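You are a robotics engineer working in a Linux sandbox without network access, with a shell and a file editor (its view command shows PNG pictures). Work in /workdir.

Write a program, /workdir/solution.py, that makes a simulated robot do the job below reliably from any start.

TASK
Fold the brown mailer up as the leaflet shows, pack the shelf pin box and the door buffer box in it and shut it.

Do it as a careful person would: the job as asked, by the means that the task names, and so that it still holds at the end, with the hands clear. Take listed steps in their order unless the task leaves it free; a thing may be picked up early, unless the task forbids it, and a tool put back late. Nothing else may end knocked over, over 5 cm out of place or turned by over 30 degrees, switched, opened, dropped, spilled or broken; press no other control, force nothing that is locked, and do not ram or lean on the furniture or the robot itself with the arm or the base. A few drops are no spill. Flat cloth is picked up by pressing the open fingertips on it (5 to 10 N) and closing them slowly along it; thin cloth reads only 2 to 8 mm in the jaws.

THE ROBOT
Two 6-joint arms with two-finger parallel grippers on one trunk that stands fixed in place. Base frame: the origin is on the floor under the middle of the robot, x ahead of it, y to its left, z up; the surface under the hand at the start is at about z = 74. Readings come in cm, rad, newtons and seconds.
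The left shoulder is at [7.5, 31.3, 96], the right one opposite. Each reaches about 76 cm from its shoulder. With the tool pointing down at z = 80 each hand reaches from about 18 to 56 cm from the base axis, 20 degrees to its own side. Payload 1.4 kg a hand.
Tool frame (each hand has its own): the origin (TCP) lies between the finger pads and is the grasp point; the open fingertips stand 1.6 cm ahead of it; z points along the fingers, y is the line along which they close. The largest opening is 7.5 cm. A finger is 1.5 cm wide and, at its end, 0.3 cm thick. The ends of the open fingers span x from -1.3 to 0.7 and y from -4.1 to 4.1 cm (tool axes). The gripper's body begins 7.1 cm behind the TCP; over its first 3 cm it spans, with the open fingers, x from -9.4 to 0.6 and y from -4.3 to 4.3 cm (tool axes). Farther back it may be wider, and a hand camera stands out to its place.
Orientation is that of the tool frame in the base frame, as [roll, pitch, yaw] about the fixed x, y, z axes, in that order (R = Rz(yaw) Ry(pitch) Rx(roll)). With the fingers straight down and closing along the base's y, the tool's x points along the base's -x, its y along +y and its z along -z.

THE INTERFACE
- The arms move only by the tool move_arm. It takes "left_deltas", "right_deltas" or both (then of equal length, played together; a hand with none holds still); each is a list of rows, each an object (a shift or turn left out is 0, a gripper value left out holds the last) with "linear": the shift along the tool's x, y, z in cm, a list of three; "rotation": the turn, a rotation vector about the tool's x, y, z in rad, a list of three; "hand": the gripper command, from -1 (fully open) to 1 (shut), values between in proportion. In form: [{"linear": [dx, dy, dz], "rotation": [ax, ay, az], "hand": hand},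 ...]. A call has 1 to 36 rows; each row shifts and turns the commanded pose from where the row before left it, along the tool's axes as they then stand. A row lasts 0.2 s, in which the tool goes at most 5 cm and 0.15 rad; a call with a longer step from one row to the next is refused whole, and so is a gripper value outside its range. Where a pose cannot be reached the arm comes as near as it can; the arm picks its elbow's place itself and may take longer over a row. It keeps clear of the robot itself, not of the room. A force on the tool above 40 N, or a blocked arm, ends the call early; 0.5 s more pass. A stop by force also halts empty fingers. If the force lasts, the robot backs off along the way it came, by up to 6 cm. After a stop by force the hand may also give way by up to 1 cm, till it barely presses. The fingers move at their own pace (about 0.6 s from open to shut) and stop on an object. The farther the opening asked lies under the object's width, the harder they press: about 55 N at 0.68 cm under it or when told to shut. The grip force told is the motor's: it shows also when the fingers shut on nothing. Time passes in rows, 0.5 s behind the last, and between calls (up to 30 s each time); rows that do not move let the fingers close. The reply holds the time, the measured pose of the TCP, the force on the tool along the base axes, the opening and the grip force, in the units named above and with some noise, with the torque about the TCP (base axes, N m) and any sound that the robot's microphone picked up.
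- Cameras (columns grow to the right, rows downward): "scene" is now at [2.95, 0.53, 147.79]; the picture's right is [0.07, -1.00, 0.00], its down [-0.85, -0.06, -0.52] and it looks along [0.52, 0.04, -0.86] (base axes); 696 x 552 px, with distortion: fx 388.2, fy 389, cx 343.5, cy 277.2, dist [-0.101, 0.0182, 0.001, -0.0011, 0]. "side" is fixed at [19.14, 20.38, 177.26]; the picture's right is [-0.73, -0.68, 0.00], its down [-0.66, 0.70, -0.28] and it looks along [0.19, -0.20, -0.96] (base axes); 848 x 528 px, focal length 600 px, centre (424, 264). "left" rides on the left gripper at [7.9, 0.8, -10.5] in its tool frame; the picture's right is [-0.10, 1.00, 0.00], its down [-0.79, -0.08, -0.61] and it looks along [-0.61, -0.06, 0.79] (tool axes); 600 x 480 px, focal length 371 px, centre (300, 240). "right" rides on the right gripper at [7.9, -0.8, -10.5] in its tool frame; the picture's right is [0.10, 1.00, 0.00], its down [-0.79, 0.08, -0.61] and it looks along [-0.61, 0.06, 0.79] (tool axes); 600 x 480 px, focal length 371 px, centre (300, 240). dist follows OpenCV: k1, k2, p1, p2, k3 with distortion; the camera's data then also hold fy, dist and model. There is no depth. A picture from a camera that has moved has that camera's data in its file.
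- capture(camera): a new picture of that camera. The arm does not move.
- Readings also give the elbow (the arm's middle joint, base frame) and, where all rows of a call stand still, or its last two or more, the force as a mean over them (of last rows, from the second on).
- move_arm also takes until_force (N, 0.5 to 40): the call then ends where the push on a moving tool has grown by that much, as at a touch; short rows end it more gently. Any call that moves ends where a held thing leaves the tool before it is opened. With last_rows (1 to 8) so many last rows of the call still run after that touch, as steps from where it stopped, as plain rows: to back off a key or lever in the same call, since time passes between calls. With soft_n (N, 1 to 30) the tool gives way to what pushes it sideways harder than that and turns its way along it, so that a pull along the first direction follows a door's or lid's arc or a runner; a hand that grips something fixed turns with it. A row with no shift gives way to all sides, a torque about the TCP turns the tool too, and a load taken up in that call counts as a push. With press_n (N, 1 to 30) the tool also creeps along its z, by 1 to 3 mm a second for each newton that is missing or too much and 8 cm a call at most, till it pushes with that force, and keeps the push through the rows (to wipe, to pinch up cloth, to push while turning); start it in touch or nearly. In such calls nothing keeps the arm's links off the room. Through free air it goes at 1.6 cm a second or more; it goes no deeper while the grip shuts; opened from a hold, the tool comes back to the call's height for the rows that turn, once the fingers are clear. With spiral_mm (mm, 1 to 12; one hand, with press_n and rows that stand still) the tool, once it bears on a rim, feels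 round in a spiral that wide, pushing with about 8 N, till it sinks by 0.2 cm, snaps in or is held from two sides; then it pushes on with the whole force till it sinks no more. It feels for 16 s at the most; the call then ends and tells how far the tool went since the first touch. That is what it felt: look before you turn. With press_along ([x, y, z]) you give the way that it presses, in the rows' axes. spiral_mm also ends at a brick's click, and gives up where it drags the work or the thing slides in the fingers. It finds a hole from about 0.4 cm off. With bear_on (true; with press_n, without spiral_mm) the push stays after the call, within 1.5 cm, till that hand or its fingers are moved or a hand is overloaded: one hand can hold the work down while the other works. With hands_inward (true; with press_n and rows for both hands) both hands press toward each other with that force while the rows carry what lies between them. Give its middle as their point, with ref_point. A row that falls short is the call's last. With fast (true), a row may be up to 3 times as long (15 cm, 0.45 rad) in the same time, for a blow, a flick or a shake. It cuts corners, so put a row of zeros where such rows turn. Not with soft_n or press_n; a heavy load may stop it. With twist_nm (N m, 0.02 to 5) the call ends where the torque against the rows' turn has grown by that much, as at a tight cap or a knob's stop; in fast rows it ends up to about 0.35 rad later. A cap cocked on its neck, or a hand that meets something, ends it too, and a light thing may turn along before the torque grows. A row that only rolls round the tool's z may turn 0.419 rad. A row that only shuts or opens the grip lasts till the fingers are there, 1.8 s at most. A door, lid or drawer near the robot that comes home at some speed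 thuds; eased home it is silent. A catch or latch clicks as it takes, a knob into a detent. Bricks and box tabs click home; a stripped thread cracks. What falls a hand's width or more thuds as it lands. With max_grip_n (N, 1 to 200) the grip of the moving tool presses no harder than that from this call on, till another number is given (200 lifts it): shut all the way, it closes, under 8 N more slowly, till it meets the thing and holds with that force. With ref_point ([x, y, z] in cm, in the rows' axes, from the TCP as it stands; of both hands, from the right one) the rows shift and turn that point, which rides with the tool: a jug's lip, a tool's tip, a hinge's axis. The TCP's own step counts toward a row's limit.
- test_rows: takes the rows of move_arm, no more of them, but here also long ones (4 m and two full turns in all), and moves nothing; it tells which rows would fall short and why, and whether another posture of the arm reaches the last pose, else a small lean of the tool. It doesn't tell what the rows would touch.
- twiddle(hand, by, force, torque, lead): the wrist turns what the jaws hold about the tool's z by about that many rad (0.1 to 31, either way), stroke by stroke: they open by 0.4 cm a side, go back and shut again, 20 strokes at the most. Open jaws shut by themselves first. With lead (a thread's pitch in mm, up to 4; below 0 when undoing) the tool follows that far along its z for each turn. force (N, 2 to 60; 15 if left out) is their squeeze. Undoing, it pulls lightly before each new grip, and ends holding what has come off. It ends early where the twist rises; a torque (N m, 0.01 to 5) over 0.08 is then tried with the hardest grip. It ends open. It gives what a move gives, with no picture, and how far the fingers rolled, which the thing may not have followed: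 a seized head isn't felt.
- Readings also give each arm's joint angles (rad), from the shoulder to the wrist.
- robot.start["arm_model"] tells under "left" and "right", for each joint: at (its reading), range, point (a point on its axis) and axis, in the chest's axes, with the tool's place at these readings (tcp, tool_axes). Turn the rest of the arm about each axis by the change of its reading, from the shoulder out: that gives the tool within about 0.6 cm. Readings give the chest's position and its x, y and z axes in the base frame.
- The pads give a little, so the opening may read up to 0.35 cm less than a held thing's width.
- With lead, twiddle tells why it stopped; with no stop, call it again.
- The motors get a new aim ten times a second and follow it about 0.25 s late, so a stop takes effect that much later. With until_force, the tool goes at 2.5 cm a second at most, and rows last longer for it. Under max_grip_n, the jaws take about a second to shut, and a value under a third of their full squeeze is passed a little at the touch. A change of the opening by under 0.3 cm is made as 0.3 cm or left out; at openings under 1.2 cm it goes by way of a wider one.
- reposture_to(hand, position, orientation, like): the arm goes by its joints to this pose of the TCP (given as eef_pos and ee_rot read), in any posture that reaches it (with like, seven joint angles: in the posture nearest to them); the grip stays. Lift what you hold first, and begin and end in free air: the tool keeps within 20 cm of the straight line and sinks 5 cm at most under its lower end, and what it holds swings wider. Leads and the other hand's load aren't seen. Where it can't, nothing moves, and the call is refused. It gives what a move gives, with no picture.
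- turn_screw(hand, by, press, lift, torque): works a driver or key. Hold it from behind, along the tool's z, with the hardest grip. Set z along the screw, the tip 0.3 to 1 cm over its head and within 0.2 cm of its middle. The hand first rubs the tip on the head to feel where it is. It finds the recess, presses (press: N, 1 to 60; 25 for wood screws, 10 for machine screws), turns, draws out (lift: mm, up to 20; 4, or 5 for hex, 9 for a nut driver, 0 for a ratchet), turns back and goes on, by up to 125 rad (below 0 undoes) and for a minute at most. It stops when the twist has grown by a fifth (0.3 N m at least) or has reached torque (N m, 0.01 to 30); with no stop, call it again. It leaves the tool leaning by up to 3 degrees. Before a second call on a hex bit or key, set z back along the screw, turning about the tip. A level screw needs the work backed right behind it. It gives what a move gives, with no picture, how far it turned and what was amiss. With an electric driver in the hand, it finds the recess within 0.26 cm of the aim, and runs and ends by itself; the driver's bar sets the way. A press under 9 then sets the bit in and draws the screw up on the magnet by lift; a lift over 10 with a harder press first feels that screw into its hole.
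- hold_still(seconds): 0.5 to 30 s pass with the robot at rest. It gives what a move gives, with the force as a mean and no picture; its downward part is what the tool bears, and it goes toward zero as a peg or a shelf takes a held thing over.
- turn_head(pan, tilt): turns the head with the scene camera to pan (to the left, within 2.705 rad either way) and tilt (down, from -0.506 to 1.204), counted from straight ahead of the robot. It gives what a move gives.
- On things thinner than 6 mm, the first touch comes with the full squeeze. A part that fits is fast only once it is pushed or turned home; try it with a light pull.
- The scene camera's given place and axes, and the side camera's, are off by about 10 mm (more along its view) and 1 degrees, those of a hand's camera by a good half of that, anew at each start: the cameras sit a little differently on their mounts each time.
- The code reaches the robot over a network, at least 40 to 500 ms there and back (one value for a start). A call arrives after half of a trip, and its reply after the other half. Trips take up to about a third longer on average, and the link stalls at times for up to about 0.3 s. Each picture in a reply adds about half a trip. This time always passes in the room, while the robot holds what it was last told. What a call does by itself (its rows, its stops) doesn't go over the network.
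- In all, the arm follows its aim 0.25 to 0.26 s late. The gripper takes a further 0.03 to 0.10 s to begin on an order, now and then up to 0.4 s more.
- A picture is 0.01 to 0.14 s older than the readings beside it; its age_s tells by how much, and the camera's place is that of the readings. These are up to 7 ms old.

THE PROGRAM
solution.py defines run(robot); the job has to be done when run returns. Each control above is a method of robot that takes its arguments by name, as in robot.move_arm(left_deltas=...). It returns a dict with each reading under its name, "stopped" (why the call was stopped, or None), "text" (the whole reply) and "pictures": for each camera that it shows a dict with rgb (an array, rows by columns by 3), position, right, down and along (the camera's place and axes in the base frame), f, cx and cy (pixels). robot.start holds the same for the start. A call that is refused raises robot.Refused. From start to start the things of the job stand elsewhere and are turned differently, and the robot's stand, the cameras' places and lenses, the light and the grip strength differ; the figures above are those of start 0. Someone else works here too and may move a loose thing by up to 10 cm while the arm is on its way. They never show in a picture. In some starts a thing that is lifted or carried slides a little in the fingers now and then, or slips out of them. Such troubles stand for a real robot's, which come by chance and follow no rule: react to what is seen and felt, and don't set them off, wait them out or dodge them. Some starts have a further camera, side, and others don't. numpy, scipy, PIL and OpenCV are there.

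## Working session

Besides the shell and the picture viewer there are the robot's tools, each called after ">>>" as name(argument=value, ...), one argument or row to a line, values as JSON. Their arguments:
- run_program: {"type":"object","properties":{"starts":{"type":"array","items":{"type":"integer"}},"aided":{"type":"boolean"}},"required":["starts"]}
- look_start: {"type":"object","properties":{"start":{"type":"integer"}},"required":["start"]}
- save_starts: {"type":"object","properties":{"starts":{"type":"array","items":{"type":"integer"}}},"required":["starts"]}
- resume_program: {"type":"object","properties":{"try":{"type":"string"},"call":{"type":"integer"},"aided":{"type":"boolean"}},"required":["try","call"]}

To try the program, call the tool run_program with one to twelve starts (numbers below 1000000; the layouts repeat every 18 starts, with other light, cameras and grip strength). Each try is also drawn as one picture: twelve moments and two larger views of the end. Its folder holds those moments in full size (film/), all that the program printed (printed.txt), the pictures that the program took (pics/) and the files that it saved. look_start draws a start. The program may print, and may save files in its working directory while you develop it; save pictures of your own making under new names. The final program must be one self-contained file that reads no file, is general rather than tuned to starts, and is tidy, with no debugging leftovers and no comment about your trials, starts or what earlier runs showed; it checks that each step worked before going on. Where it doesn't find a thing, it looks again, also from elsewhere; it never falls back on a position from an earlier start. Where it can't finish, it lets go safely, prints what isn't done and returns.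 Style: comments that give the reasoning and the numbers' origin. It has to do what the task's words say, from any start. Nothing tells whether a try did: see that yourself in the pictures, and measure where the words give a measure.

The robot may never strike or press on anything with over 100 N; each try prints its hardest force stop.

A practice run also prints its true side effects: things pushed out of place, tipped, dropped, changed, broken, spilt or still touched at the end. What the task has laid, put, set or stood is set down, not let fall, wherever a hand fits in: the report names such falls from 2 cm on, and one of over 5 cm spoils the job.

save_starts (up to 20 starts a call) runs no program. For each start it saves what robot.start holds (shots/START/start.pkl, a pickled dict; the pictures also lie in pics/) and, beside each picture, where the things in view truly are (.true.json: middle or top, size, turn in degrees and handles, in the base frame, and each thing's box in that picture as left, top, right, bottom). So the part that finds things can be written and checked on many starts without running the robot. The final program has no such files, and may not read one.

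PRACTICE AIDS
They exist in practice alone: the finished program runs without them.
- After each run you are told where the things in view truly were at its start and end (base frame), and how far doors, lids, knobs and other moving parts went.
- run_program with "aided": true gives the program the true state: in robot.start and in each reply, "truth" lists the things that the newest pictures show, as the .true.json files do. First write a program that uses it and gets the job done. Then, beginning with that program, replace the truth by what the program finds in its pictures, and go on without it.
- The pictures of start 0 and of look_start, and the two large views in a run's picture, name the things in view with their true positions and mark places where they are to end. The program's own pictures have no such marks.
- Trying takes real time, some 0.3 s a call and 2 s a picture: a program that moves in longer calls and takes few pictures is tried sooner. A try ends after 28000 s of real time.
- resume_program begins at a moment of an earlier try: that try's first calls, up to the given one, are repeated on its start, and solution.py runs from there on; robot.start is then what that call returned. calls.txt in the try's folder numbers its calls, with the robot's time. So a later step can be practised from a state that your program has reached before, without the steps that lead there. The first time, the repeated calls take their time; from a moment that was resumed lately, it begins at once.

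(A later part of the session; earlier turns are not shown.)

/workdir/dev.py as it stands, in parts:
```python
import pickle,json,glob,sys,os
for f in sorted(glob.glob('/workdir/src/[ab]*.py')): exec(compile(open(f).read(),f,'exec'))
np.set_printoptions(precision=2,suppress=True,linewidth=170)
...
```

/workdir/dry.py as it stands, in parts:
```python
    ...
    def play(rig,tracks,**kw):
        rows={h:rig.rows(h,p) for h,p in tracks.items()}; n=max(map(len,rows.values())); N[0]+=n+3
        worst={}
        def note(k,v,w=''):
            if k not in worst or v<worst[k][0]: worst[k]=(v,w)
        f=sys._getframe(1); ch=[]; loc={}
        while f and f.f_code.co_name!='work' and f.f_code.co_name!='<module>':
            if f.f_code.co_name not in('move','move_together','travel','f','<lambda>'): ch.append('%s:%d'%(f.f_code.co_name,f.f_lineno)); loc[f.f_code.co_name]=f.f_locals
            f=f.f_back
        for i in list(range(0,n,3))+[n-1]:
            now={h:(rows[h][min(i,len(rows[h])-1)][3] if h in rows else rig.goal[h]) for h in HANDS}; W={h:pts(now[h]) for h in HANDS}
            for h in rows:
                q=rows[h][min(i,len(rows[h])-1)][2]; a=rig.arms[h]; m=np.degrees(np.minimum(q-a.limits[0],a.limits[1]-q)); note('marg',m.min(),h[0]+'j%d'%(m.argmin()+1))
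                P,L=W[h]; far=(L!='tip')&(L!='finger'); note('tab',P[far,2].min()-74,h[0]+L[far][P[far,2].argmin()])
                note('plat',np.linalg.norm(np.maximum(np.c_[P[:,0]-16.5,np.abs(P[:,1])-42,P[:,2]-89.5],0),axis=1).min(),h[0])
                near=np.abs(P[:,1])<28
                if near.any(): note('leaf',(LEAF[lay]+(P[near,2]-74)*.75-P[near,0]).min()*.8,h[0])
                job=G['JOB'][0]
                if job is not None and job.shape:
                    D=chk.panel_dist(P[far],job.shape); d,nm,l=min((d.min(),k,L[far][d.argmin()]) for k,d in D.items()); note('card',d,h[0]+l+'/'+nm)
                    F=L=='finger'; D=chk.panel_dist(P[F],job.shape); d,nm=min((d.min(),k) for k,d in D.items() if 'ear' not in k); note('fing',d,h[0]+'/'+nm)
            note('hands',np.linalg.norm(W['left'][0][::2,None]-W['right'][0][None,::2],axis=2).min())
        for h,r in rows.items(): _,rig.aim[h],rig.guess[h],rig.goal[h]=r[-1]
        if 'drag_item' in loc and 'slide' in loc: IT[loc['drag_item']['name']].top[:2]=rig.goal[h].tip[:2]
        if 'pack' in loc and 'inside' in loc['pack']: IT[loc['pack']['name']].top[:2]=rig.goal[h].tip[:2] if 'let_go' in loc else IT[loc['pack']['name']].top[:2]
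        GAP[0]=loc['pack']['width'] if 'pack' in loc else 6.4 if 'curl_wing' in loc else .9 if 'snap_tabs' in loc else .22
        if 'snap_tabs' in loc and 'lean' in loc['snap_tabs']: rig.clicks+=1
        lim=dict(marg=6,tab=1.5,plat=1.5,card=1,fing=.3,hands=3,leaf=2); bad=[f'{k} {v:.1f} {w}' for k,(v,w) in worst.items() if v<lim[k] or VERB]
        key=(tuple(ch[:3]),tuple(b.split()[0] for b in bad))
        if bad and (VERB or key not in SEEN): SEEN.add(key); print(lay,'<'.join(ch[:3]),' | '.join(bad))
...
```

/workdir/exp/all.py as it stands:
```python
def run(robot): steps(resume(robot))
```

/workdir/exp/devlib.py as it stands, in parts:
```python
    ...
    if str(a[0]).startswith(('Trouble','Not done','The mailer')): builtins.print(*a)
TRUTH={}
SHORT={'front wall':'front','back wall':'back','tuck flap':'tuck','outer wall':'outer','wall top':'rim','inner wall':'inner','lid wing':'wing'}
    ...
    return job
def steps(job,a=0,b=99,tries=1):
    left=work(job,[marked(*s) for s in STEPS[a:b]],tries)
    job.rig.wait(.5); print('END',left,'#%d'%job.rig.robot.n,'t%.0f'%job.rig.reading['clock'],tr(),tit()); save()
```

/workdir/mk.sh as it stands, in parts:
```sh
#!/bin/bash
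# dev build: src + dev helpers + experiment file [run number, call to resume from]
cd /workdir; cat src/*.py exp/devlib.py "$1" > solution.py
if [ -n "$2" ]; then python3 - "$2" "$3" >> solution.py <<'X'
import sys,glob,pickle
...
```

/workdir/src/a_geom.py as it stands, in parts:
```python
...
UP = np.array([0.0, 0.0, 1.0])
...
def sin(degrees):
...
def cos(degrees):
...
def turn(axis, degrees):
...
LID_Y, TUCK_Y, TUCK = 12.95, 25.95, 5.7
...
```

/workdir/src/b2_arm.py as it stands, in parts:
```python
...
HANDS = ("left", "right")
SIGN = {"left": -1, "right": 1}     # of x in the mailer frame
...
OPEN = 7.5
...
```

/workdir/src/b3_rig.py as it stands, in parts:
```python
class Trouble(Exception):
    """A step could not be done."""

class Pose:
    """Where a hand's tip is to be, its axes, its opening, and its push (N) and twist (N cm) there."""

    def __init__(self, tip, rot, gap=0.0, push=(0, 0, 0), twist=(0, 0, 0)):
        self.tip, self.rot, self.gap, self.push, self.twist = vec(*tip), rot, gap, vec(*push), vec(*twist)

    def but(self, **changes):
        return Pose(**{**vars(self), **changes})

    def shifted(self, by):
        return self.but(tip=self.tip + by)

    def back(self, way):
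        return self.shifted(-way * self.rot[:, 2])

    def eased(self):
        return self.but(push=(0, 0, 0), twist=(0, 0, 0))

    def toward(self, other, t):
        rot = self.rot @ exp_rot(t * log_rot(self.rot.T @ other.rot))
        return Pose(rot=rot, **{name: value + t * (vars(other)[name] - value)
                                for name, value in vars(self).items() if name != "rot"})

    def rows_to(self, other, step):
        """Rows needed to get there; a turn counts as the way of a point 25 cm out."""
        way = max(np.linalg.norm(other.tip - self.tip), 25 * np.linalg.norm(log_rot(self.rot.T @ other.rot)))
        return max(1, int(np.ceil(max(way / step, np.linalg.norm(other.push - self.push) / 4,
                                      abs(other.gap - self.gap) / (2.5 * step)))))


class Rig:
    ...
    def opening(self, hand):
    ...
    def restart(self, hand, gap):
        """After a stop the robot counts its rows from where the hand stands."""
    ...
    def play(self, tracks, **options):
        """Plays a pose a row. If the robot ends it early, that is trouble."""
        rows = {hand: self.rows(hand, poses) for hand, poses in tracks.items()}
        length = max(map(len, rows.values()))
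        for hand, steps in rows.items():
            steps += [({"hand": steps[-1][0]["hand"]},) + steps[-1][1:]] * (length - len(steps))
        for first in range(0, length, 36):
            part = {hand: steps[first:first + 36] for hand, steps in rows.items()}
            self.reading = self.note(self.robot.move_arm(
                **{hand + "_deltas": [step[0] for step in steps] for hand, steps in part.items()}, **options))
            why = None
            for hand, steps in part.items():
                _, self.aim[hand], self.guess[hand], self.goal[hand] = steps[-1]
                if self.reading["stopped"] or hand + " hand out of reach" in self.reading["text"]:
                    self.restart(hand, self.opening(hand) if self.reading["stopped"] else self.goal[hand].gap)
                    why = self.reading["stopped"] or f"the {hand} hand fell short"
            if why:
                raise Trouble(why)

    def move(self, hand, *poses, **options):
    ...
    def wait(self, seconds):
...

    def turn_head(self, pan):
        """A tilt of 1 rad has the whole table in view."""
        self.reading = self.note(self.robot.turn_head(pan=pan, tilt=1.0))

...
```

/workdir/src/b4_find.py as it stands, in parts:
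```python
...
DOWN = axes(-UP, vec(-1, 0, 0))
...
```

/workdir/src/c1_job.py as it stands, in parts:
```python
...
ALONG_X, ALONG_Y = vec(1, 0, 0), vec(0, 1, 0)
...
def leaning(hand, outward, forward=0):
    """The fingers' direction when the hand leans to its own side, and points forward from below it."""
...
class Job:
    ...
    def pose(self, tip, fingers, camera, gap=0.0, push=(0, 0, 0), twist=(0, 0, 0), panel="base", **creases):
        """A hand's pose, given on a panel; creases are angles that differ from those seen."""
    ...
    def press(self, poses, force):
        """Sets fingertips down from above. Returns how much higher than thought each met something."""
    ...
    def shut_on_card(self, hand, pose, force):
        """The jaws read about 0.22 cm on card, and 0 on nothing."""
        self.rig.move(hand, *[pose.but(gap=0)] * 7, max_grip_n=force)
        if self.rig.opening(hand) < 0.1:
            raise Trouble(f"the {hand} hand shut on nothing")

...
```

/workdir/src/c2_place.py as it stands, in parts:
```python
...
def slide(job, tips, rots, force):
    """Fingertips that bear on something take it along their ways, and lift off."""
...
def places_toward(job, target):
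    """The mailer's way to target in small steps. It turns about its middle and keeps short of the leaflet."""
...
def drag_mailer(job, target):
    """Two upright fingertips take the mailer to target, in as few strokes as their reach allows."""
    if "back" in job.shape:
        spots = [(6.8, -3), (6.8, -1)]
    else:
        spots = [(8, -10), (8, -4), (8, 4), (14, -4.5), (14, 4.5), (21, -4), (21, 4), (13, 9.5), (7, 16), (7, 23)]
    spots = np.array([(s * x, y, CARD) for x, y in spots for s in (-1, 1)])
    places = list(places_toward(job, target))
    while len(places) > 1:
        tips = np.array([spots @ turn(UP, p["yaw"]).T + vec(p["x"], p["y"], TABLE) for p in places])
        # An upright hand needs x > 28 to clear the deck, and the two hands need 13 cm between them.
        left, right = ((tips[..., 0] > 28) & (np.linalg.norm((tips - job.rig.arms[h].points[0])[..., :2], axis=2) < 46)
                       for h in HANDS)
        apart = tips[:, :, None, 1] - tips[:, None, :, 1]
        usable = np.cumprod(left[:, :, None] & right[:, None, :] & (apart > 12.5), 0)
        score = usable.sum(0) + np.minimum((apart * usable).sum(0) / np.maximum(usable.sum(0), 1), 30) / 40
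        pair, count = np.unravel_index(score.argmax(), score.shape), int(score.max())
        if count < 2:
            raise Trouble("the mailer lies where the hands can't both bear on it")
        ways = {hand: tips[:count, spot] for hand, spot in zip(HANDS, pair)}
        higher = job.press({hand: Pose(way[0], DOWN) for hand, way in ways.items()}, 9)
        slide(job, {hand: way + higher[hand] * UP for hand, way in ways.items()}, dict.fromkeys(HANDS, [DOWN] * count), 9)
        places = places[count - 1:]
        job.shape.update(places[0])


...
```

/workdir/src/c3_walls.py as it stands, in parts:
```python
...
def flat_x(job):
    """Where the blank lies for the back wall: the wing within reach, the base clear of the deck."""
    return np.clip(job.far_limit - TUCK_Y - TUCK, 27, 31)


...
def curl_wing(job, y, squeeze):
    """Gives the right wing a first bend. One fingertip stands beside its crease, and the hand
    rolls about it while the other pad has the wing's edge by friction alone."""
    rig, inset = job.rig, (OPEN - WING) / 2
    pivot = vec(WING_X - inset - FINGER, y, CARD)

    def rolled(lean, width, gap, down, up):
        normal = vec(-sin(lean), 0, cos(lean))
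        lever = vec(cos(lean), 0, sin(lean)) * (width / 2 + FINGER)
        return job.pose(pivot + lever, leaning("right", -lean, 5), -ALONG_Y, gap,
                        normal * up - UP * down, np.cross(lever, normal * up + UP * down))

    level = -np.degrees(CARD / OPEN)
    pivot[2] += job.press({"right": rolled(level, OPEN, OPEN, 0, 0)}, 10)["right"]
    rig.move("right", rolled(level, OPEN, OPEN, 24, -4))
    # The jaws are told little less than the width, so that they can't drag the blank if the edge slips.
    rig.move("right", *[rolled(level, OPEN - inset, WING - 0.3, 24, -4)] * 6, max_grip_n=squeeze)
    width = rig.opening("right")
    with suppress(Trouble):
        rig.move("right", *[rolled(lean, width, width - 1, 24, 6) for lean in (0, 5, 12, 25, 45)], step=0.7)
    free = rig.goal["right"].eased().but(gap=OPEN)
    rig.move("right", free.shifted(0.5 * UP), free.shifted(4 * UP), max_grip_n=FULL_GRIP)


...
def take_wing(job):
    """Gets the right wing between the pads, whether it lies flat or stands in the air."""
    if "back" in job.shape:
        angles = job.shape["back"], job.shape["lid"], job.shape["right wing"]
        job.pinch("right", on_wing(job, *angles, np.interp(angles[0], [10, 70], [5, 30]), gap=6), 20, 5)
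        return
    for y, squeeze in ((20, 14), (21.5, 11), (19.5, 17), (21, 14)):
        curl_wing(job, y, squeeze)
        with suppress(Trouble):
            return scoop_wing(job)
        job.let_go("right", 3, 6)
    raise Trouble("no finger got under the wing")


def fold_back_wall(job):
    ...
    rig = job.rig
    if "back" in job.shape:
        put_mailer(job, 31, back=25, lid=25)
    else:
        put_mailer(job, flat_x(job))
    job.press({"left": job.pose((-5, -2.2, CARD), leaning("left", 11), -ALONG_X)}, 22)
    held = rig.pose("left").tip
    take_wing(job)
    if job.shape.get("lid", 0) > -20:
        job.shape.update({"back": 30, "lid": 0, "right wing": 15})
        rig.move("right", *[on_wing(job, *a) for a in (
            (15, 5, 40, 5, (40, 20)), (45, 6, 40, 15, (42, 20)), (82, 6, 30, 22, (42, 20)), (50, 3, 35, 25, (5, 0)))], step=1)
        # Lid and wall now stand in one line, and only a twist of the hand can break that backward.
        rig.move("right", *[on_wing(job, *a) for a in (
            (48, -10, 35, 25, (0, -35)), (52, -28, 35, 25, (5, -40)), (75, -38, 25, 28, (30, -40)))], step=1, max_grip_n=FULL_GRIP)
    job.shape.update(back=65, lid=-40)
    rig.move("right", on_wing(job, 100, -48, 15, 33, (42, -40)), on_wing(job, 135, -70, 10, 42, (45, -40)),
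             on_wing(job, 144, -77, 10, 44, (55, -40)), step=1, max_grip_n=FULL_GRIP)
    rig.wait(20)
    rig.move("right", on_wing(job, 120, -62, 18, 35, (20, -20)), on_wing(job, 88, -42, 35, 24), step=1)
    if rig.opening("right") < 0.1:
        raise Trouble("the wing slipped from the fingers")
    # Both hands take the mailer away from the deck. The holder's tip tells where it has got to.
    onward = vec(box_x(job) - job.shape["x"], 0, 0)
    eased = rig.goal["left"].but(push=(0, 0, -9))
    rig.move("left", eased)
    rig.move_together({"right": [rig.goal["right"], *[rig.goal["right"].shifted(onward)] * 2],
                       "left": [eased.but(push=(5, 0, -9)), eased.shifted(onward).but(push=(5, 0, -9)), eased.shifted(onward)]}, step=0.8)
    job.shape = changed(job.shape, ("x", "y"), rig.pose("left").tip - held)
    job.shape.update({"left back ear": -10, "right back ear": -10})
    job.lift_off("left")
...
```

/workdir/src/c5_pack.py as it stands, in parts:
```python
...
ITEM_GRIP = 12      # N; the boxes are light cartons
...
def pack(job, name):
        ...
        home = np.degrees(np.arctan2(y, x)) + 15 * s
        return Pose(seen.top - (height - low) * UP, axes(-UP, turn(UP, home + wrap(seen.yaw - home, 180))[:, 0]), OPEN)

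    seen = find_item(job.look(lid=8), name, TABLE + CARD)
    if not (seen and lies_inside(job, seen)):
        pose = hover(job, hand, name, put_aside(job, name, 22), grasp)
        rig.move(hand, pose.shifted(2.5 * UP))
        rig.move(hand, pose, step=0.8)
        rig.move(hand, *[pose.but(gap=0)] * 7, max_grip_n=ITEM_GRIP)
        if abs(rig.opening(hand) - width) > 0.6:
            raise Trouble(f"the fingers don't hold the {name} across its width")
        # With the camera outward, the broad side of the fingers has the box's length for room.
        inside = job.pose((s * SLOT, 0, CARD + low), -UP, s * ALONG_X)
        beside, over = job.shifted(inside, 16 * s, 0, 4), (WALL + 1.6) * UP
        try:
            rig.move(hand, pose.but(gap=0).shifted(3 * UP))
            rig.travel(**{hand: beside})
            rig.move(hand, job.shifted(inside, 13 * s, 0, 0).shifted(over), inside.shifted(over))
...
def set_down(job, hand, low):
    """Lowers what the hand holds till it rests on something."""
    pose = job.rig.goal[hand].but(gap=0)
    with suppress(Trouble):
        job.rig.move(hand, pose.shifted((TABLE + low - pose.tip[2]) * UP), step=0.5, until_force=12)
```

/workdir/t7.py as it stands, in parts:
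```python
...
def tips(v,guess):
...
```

```bash
cd /workdir && python3 - <<'X'
def sub(p,*pairs):
    p='/workdir/src/'+p; s=open(p).read()
    for a,b in zip(pairs[::2],pairs[1::2]):
        assert a in s,a
        s=s.replace(a,b)
    open(p,'w').write(s)
open('/workdir/ed.py','w').write('''def sub(p,*pairs):
    p='/workdir/src/'+p; s=open(p).read()
    for a,b in zip(pairs[::2],pairs[1::2]):
        assert a in s,a
        s=s.replace(a,b)
    open(p,'w').write(s)
''')
sub('b3_rig.py','''class Pose:''','''class Stopped(Trouble):
    """The robot ended a move early."""


class Pose:''','raise Trouble(why)','raise Stopped(why)','Plays a pose a row. If the robot ends it early, that is trouble.','Plays a pose a row.',
'''    def turn_head(''','''    def shut(self, hand, pose, force):
        """Under a limit on the grip the jaws are slow, so this waits till they stand still. Returns the opening."""
        self.move(hand, *[pose] * 6, max_grip_n=force)
        before = OPEN + 1
        while before - self.opening(hand) > 0.08 and self.opening(hand) > 0.3:
            before = self.opening(hand)
            self.wait(0.5)
        return self.opening(hand)

    def turn_head(''')
sub('c1_job.py','''        self.rig.move(hand, *[pose.but(gap=0)] * 7, max_grip_n=force)
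        if self.rig.opening(hand) < 0.1:''','''        if self.rig.shut(hand, pose.but(gap=0), force) < 0.1:''')
sub('c5_pack.py','''        rig.move(hand, *[pose.but(gap=0)] * 7, max_grip_n=ITEM_GRIP)
        if abs(rig.opening(hand) - width) > 0.6:''','''        if abs(rig.shut(hand, pose.but(gap=0), ITEM_GRIP) - width) > 0.6:''')
sub('c3_walls.py','leaning("right", -lean, 5)','sin(19) * ALONG_Y - cos(19) * normal',
'rolled(level, OPEN, OPEN, 24, -4)','rolled(level, OPEN, OPEN, 27, -4)','WING - 0.3, 24, -4','WING - 0.3, 27, -4',
'''    with suppress(Trouble):
        rig.move("right", *[rolled(lean, width, width - 1, 24, 6) for lean in (0, 5, 12, 25, 45)], step=0.7)''','''    with suppress(Stopped):
        rig.move("right", *[rolled(lean, width, width - 1.5, 27, 5) for lean in (0, 5, 12, 20, 28)], step=0.9)''',
'TUCK_Y - TUCK, 27, 31)','TUCK_Y - TUCK, 27, 29.7)','((20, 14), (21.5, 11), (19.5, 17), (21, 14))','((20, 13), (21, 11), (19.5, 16), (20.5, 13))',
'''    if job.shape.get("lid", 0) > -20:
''','''    if job.shape.get("lid", 0) > -20:
''','''(50, 3, 35, 25, (5, 0)))], step=1)
''','''(50, 3, 35, 25, (5, 0)))], step=1)
        job.still_holds("right")
''','''    if rig.opening("right") < 0.1:
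        raise Trouble("the wing slipped from the fingers")
''','''    job.still_holds("right")
''')
sub('c1_job.py','''        """The jaws read about 0.22 cm on card, and 0 on nothing."""
        if self.rig.shut(hand, pose.but(gap=0), force) < 0.1:
            raise Trouble(f"the {hand} hand shut on nothing")
''','''        self.rig.shut(hand, pose.but(gap=0), force)
        self.still_holds(hand)

    def still_holds(self, hand):
        """The jaws read about 0.22 cm on card, and 0 on nothing."""
        if self.rig.opening(hand) < 0.1:
            raise Trouble(f"there is no card between the {hand} hand's fingers")
''')
sub('c2_place.py','''        higher = job.press({hand: Pose(way[0], DOWN) for hand, way in ways.items()}, 9)
        slide(job, {hand: way + higher[hand] * UP for hand, way in ways.items()}, dict.fromkeys(HANDS, [DOWN] * count), 9)
''','''        higher = job.press({hand: Pose(way[0], apart_rots[hand]) for hand, way in ways.items()}, 9)
        slide(job, {hand: way + higher[hand] * UP for hand, way in ways.items()},
              {hand: [rot] * count for hand, rot in apart_rots.items()}, 9)
''','''    places = list(places_toward(job, target))
''','''    places = list(places_toward(job, target))
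    # Leaning apart, the hands need no more than 13 cm between their tips.
    apart_rots = {hand: turn(ALONG_X, 14 * SIGN[hand]) @ DOWN for hand in HANDS}
''','''An upright hand needs x > 28 to clear the deck, and the two hands need 13 cm between them.''','''Nearer than x = 28 a hand's camera would meet the deck.''','Two upright fingertips','Two fingertips')
X
sed -i 's/lim=dict(marg=6,tab=1.5,plat=1.5,card=1,fing=.3,hands=3,leaf=2)/lim=dict(marg=6,tab=1.5,plat=1.5,card=1,fing=-1,hands=7,leaf=2)/' dry.py
sed -i 's/^def steps(job,a=0,b=99,tries=1):/def steps(job,a=0,b=99,tries=TRIES):/; s/^TRUTH={}/TRUTH={}; TRIES=1/' exp/devlib.py
./mk.sh exp/all.py && python3 dry.py 6 3 13 | cut -c1-170
```

```text
6 park:755<survey:53 marg 4.4 lj4
6 curl_wing:1044<take_wing:1078<fold_back_wall:1094 hands 6.3 
6 scoop_wing:1054<take_wing:1080<fold_back_wall:1094 hands 6.8 
6 fold_back_wall:1113 card 0.5 lbody/lid
6 fold_front_wall:1167 hands 4.1 
6 fold_front_wall:1169 hands 4.1 
6 fold_front_wall:1171 hands 3.8 
6 fold_front_wall:1172 hands 3.7 
6 fold_front_wall:1176 hands 3.8 
6 lift_off:782<fold_front_wall:1177 hands 4.1 
6 lift_off:782<fold_front_wall:1178 hands 4.1 
6 sweep_ear:1202<fold_ears:1216 hands 6.9 
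6 hold_by_ear:1229<fold_sides:1305 card 0.0 lbody/left wing
6 crease_wing:1399<crease_flaps:1430 hands 5.7 
6 pinch:796<hold_by_front:1377<crease_flaps:1432 hands 6.7 
6 shut:480<shut_on_card:785<pinch:797 hands 6.7 
6 hold_by_front:1378<crease_flaps:1432 hands 6.7 
6 let_go:802<crease_flaps:1433 hands 6.7 
6 crease_wing:1399<crease_flaps:1434 hands 5.3 
6 crease_tuck:1419<crease_flaps:1435 card 0.0 rbody/tuck | hands 3.3 
6 let_go:802<crease_tuck:1420<crease_flaps:1435 hands 6.1 
6 lower_lid:1453<shut_lid:1489 card 0.0 rbody/tuck
6 lower_lid:1455<shut_lid:1489 card 0.4 rbody/tuck
6 tuck_in:1476<shut_lid:1491 hands 3.5 
6 tuck_in:1477<shut_lid:1491 card 0.8 lbody/lid | hands 3.4 
6 tuck_in:1479<shut_lid:1491 card 0.8 lbody/lid | hands 3.6 
6 tuck_in:1480<shut_lid:1491 card 0.8 lbody/lid | hands 4.1 
6 tuck_in:1481<shut_lid:1491 card 0.0 rbody/tuck | hands 4.1 
6 lift_off:782<tuck_in:1482<shut_lid:1491 card 0.0 rbody/tuck | hands 4.5 
6 park:755<shut_lid:1492 hands 3.9 
6 dry ok, about 696 s
3 dry ok, about 657 s
13 dry ok, about 636 s
```

```bash
cd /workdir && python3 - <<'X'
from ed import sub
sub('b3_rig.py','''                _, self.aim[hand], self.guess[hand], self.goal[hand] = steps[-1]
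                if self.reading["stopped"] or hand + " hand out of reach" in self.reading["text"]:
                    self.restart(hand, self.opening(hand) if self.reading["stopped"] else self.goal[hand].gap)
                    why = self.reading["stopped"] or f"the {hand} hand fell short"
            if why:
                raise Stopped(why)
''','''                _, self.aim[hand], self.guess[hand], goal = steps[-1]
                self.goal[hand] = goal
                if why or hand + " hand out of reach" in self.reading["text"]:
                    self.restart(hand, goal.gap)
                    if not why and self.goal[hand].rows_to(goal.eased(), 1.5) > 1:
                        why = f"the {hand} hand fell short"
            if why:
                raise Stopped(why)
''','''            why = None
''','''            why = self.reading["stopped"]
''')
X
./mk.sh exp/all.py
```

```text
(no output)
```

>>> run_program(
  starts=[0,6,13],
  aided=true,
)

```text
start 0: the program ran to its end; ended at 276 s after 117 calls; force stops 0; side effects: none; picture: runs/050_start0/film.png
truly, at the start (base frame, cm): brown mailer middle [31.7, 6.2, 74.1], turned -125.0 degrees; shelf pin box middle [38.4, 38.9, 74.9], turned 140.0 degrees; brown mailer inside top [32.0, 5.9, 74.3], turned -125.0 degrees; door buffer box middle [43.2, -28.3, 74.9], turned 30.0 degrees; brown mailer right back ear middle [31.9, -10.4, 74.1], turned to 0.0 degrees (shut 90.0, open 0.0); brown mailer right outer wall middle [23.7, -5.3, 74.1], turned to 0.0 degrees (shut 90.0, open 0.0); brown mailer right wall top middle [21.7, -8.2, 74.1], turned to 0.0 degrees (shut 90.0, open 0.0); brown mailer right lid wing middle [40.9, -14.9, 74.1], turned to 0.0 degrees (shut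 90.0, open 0.0); brown mailer back wall middle [39.7, 0.6, 74.1], turned to -0.0 degrees (shut 90.0, open 0.0); brown mailer right inner wall middle [19.7, -11.0, 74.1], turned to 0.0 degrees (shut 90.0, open 0.0); brown mailer lid middle [47.6, -4.9, 74.1], turned to -0.0 degrees (shut 90.0, open 0.0); brown mailer right front ear middle [16.0, 0.6, 74.1], turned to -0.0 degrees (shut 90.0, open 0.0); brown mailer front wall middle [23.7, 11.8, 74.1], turned to 0.0 degrees (shut 90.0, open 0.0); brown mailer tuck flap middle [55.3, -10.3, 74.1], turned to -0.0 degrees (shut 90.0, open 0.0); brown mailer left back ear middle [47.3, 11.7, 74.1], turned to 0.0 degrees (shut 90.0, open 0.0); brown mailer left lid wing middle [54.7, 4.9, 74.1], turned to 0.0 degrees (shut 90.0, open 0.0)
truly, at the end (base frame, cm): brown mailer middle [30.9, -0.5, 74.2], turned -92.0 degrees; shelf pin box middle [38.4, 38.9, 74.9], turned 140.0 degrees; brown mailer inside top [31.3, -0.5, 74.3], turned -92.0 degrees; door buffer box middle [36.0, -41.8, 74.9], turned 30.0 degrees; brown mailer left inner wall middle [31.7, 20.4, 74.2], turned to 0.1 degrees (shut 90.0, open 0.0); brown mailer right inner wall middle [30.1, -21.4, 74.2], turned to 0.0 degrees (shut 90.0, open 0.0); brown mailer left wall top middle [31.6, 16.9, 74.2], turned to 0.1 degrees (shut 90.0, open 0.0); brown mailer right wall top middle [30.3, -18.0, 74.2], turned to -0.0 degrees (shut 90.0, open 0.0); brown mailer left front ear middle [21.8, 13.3, 74.2], turned to 0.0 degrees (shut 90.0, open 0.0); brown mailer left outer wall middle [31.4, 13.5, 74.2], turned to 0.0 degrees (shut 90.0, open 0.0); brown mailer right front ear middle [20.7, -13.6, 74.2], turned to 0.0 degrees (shut 90.0, open 0.0); brown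 mailer right outer wall middle [30.4, -14.5, 74.2], turned to 0.0 degrees (shut 90.0, open 0.0)
truly, parts that move: brown mailer right back ear turns from 90 (shut) to 0 (open) degrees: 0 at the start, 0 to 0 on the way, 0 at the end; brown mailer right outer wall turns from 90 (shut) to 0 (open) degrees: 0 at the start, 0 to 0 on the way, 0 at the end; brown mailer right wall top turns from 90 (shut) to 0 (open) degrees: 0 at the start, 0 to 0 on the way, -0 at the end; brown mailer right lid wing turns from 90 (shut) to 0 (open) degrees: 0 at the start, 0 to 0.2 on the way, 0.2 at the end; brown mailer back wall turns from 90 (shut) to 0 (open) degrees: -0 at the start, -0 to -0 on the way, -0 at the end; brown mailer right inner wall turns from 90 (shut) to 0 (open) degrees: 0 at the start, 0 to 0 on the way, 0 at the end; brown mailer lid turns from 90 (shut) to 0 (open) degrees: -0 at the start, -0 to -0 on the way, -0 at the end; brown mailer right front ear turns from 90 (shut) to 0 (open) degrees: -0 at the start, -0 to -0 on the way, 0 at the end
Trouble while trying to fold up the back wall: no finger got under the wing

start 6: the program ran to its end; ended at 125 s after 65 calls; force stops 0; side effects: none; picture: runs/050_start6/film.png
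truly, at the start (base frame, cm): brown mailer middle [43.3, -4.9, 74.1], turned 108.0 degrees; shelf pin box middle [27.4, 28.9, 74.9], turned 1.0 degrees; brown mailer inside top [42.9, -5.0, 74.3], turned 108.0 degrees; door buffer box middle [62.9, -28.6, 74.9], turned -90.0 degrees; brown mailer right back ear middle [29.9, 4.9, 74.1], turned to 0.0 degrees (shut 90.0, open 0.0); brown mailer right wall top middle [37.9, 11.7, 74.1], turned to 0.0 degrees (shut 90.0, open 0.0); brown mailer right outer wall middle [39.0, 8.4, 74.1], turned to 0.0 degrees (shut 90.0, open 0.0); brown mailer right inner wall middle [36.8, 15.0, 74.1], turned to 0.0 degrees (shut 90.0, open 0.0); brown mailer right lid wing middle [20.9, 0.5, 74.1], turned to 0.0 degrees (shut 90.0, open 0.0); brown mailer right front ear middle [48.3, 10.9, 74.1], turned to -0.0 degrees (shut 90.0, open 0.0); brown mailer back wall middle [34.0, -7.9, 74.1], turned to -0.0 degrees (shut 90.0, open 0.0); brown mailer lid middle [24.8, -10.9, 74.1], turned to 0.0 degrees (shut 90.0, open 0.0); brown mailer front wall middle [52.6, -1.8, 74.1], turned to 0.0 degrees (shut 90.0, open 0.0); brown mailer tuck flap middle [16.0, -13.8, 74.1], turned to -0.0 degrees (shut 90.0, open 0.0); brown mailer left back ear middle [38.3, -20.7, 74.1], turned to 0.0 degrees (shut 90.0, open 0.0); brown mailer left outer wall middle [47.7, -18.2, 74.1], turned to 0.0 degrees (shut 90.0, open 0.0)
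truly, at the end (base frame, cm): brown mailer middle [43.3, -4.9, 74.1], turned 108.0 degrees; shelf pin box middle [36.1, 28.7, 74.9], turned -6.0 degrees; brown mailer inside top [42.9, -5.0, 74.3], turned 108.0 degrees; door buffer box middle [62.9, -28.6, 74.9], turned -90.0 degrees; brown mailer left lid wing middle [28.4, -22.4, 74.1], turned to 0.0 degrees (shut 90.0, open 0.0); brown mailer left back ear middle [38.3, -20.7, 74.1], turned to 0.0 degrees (shut 90.0, open 0.0); brown mailer tuck flap middle [16.0, -13.8, 74.1], turned to -0.0 degrees (shut 90.0, open 0.0); brown mailer right inner wall middle [36.8, 15.0, 74.1], turned to 0.0 degrees (shut 90.0, open 0.0); brown mailer left inner wall middle [49.8, -24.8, 74.1], turned to 0.0 degrees (shut 90.0, open 0.0); brown mailer lid middle [24.8, -10.9, 74.1], turned to 0.0 degrees (shut 90.0, open 0.0)
truly, parts that move: brown mailer right back ear turns from 90 (shut) to 0 (open) degrees: 0 at the start, 0 to 0 on the way, 0 at the end; brown mailer right wall top turns from 90 (shut) to 0 (open) degrees: 0 at the start, 0 to 0 on the way, 0 at the end; brown mailer right outer wall turns from 90 (shut) to 0 (open) degrees: 0 at the start, 0 to 0 on the way, 0 at the end; brown mailer right inner wall turns from 90 (shut) to 0 (open) degrees: 0 at the start, 0 to 0 on the way, 0 at the end; brown mailer right lid wing turns from 90 (shut) to 0 (open) degrees: 0 at the start, 0 to 0 on the way, 0 at the end; brown mailer right front ear turns from 90 (shut) to 0 (open) degrees: -0 at the start, -0 to -0 on the way, -0 at the end; brown mailer back wall turns from 90 (shut) to 0 (open) degrees: -0 at the start, -0 to -0 on the way, -0 at the end; brown mailer lid turns from 90 (shut) to 0 (open) degrees: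 0 at the start, 0 to 0 on the way, 0 at the end
Trouble while trying to move the two small boxes out of the way: the shelf pin box doesn't follow the fingertip

start 13: the program ran to its end; ended at 290 s after 107 calls; force stops 0; side effects: none; picture: runs/050_start13/film.png
truly, at the start (base frame, cm): brown mailer middle [24.9, 1.6, 74.1], turned -78.0 degrees; shelf pin box middle [59.4, 39.4, 74.9], turned 70.0 degrees; brown mailer inside top [25.3, 1.7, 74.3], turned -78.0 degrees; door buffer box middle [47.2, -44.2, 74.9], turned 169.0 degrees; brown mailer left inner wall middle [20.6, 22.1, 74.1], turned to 0.0 degrees (shut 90.0, open 0.0); brown mailer left wall top middle [21.3, 18.8, 74.1], turned to 0.0 degrees (shut 90.0, open 0.0); brown mailer left back ear middle [31.6, 16.8, 74.1], turned to 0.0 degrees (shut 90.0, open 0.0); brown mailer right inner wall middle [29.2, -18.8, 74.1], turned to 0.0 degrees (shut 90.0, open 0.0); brown mailer left outer wall middle [22.0, 15.3, 74.1], turned to 0.0 degrees (shut 90.0, open 0.0); brown mailer left lid wing middle [41.6, 17.5, 74.1], turned to 0.0 degrees (shut 90.0, open 0.0); brown mailer right wall top middle [28.5, -15.5, 74.1], turned to 0.0 degrees (shut 90.0, open 0.0)
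truly, at the end (base frame, cm): brown mailer middle [42.2, 1.0, 74.1], turned -90.0 degrees; shelf pin box middle [38.0, 40.9, 74.9], turned 58.0 degrees; brown mailer inside top [42.6, 1.0, 74.3], turned -90.0 degrees; door buffer box middle [47.2, -44.2, 74.9], turned 169.0 degrees; brown mailer left inner wall middle [42.1, 22.0, 74.2], turned to -0.0 degrees (shut 90.0, open 0.0); brown mailer right inner wall middle [42.2, -19.9, 74.2], turned to 0.1 degrees (shut 90.0, open 0.0); brown mailer left front ear middle [32.7, 14.5, 75.3], turned to 0.3 degrees (shut 90.0, open 0.0); brown mailer right front ear middle [32.7, -12.5, 75.3], turned to 0.0 degrees (shut 90.0, open 0.0); brown mailer left wall top middle [42.1, 18.5, 74.2], turned to 0.0 degrees (shut 90.0, open 0.0); brown mailer right wall top middle [42.2, -16.4, 74.2], turned to -0.1 degrees (shut 90.0, open 0.0)
truly, parts that move: brown mailer left inner wall turns from 90 (shut) to 0 (open) degrees: 0 at the start, 0 to 0 on the way, -0 at the end; brown mailer left wall top turns from 90 (shut) to 0 (open) degrees: 0 at the start, 0 to 0.1 on the way, 0 at the end; brown mailer left back ear turns from 90 (shut) to 0 (open) degrees: 0 at the start, -13.9 to 0 on the way, -0.7 at the end; brown mailer right inner wall turns from 90 (shut) to 0 (open) degrees: 0 at the start, 0 to 0.1 on the way, 0.1 at the end; brown mailer left outer wall turns from 90 (shut) to 0 (open) degrees: 0 at the start, 0 to 2.1 on the way, 0.3 at the end; brown mailer left lid wing turns from 90 (shut) to 0 (open) degrees: 0 at the start, 0 to 0 on the way, 0 at the end; brown mailer right wall top turns from 90 (shut) to 0 (open) degrees: 0 at the start, -0.1 to 0 on the way, -0.1 at the end; brown mailer right front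 ear turns from 90 (shut) to 0 (open) degrees: -0 at the start, -0 to -0 on the way, 0 at the end
Trouble while trying to fold up the front wall: the fingers slipped off the front wall
```

```bash
cd /workdir; ls; wc -l src/*.py; cat lg.sh; cat mk.sh; cat exp/all.py; cat devlib.py
```

```text
__pycache__
chk.py
dev.py
dry.py
ed.py
exp
kin.py
last.sh
lg.sh
lib0.py
mk.sh
mont.py
old
pics
rect.py
runs
shots
solution.py
src
start0
t1.py
t10.py
t11.py
t12.py
t13.py
t14.py
t15.py
t16.py
t17.py
t2.py
t3.py
t4.py
t5.py
t6.py
t7.py
t8.py
t9.py
tab.py
v
  110 src/a_geom.py
  141 src/b1_vision.py
   67 src/b2_arm.py
  211 src/b3_rig.py
  116 src/b4_find.py
   63 src/b5_things.py
  140 src/c1_job.py
  148 src/c2_place.py
  185 src/c3_walls.py
  134 src/c4_sides.py
   55 src/c5_pack.py
  124 src/c6_lid.py
   35 src/d_run.py
 1529 total
#!/bin/bash
# lg.sh RUN START FROM TO : log lines between two call numbers
d=$(ls -d /workdir/runs/$(printf %03d $1)_start$2); awk -v a=${3:-0} -v b=${4:-9999} '{ if (match($0,/^#[0-9]+/)) n=substr($0,2,RLENGTH-1)+0; if (n>=a && n<=b) print }' $d/log.txt | grep -v -E "^#[0-9]+ (park|survey|lift_off)" | cut -c1-${W:-165}
#!/bin/bash
# dev build: src + dev helpers + experiment file [run number, call to resume from]
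cd /workdir; cat src/*.py exp/devlib.py "$1" > solution.py
if [ -n "$2" ]; then python3 - "$2" "$3" >> solution.py <<'X'
import sys,glob,pickle
d=sorted(glob.glob('/workdir/runs/%03d_*'%int(sys.argv[1])))
d=[x for x in d if len(sys.argv[1].split())==1][-1] if len(d)==1 else [x for x in d if x.endswith('start'+__import__('os').environ['S'])][0]
S=pickle.load(open(d+'/state.pkl','rb')); n=int(sys.argv[2])
print('RESUME_CALL=%d\nRESUME_STATE=%r'%(n,S[n])); print(d,file=sys.stderr)
X
fi
python3 -m py_compile solution.py
def run(robot): steps(resume(robot))cat: devlib.py: No such file or directory
```

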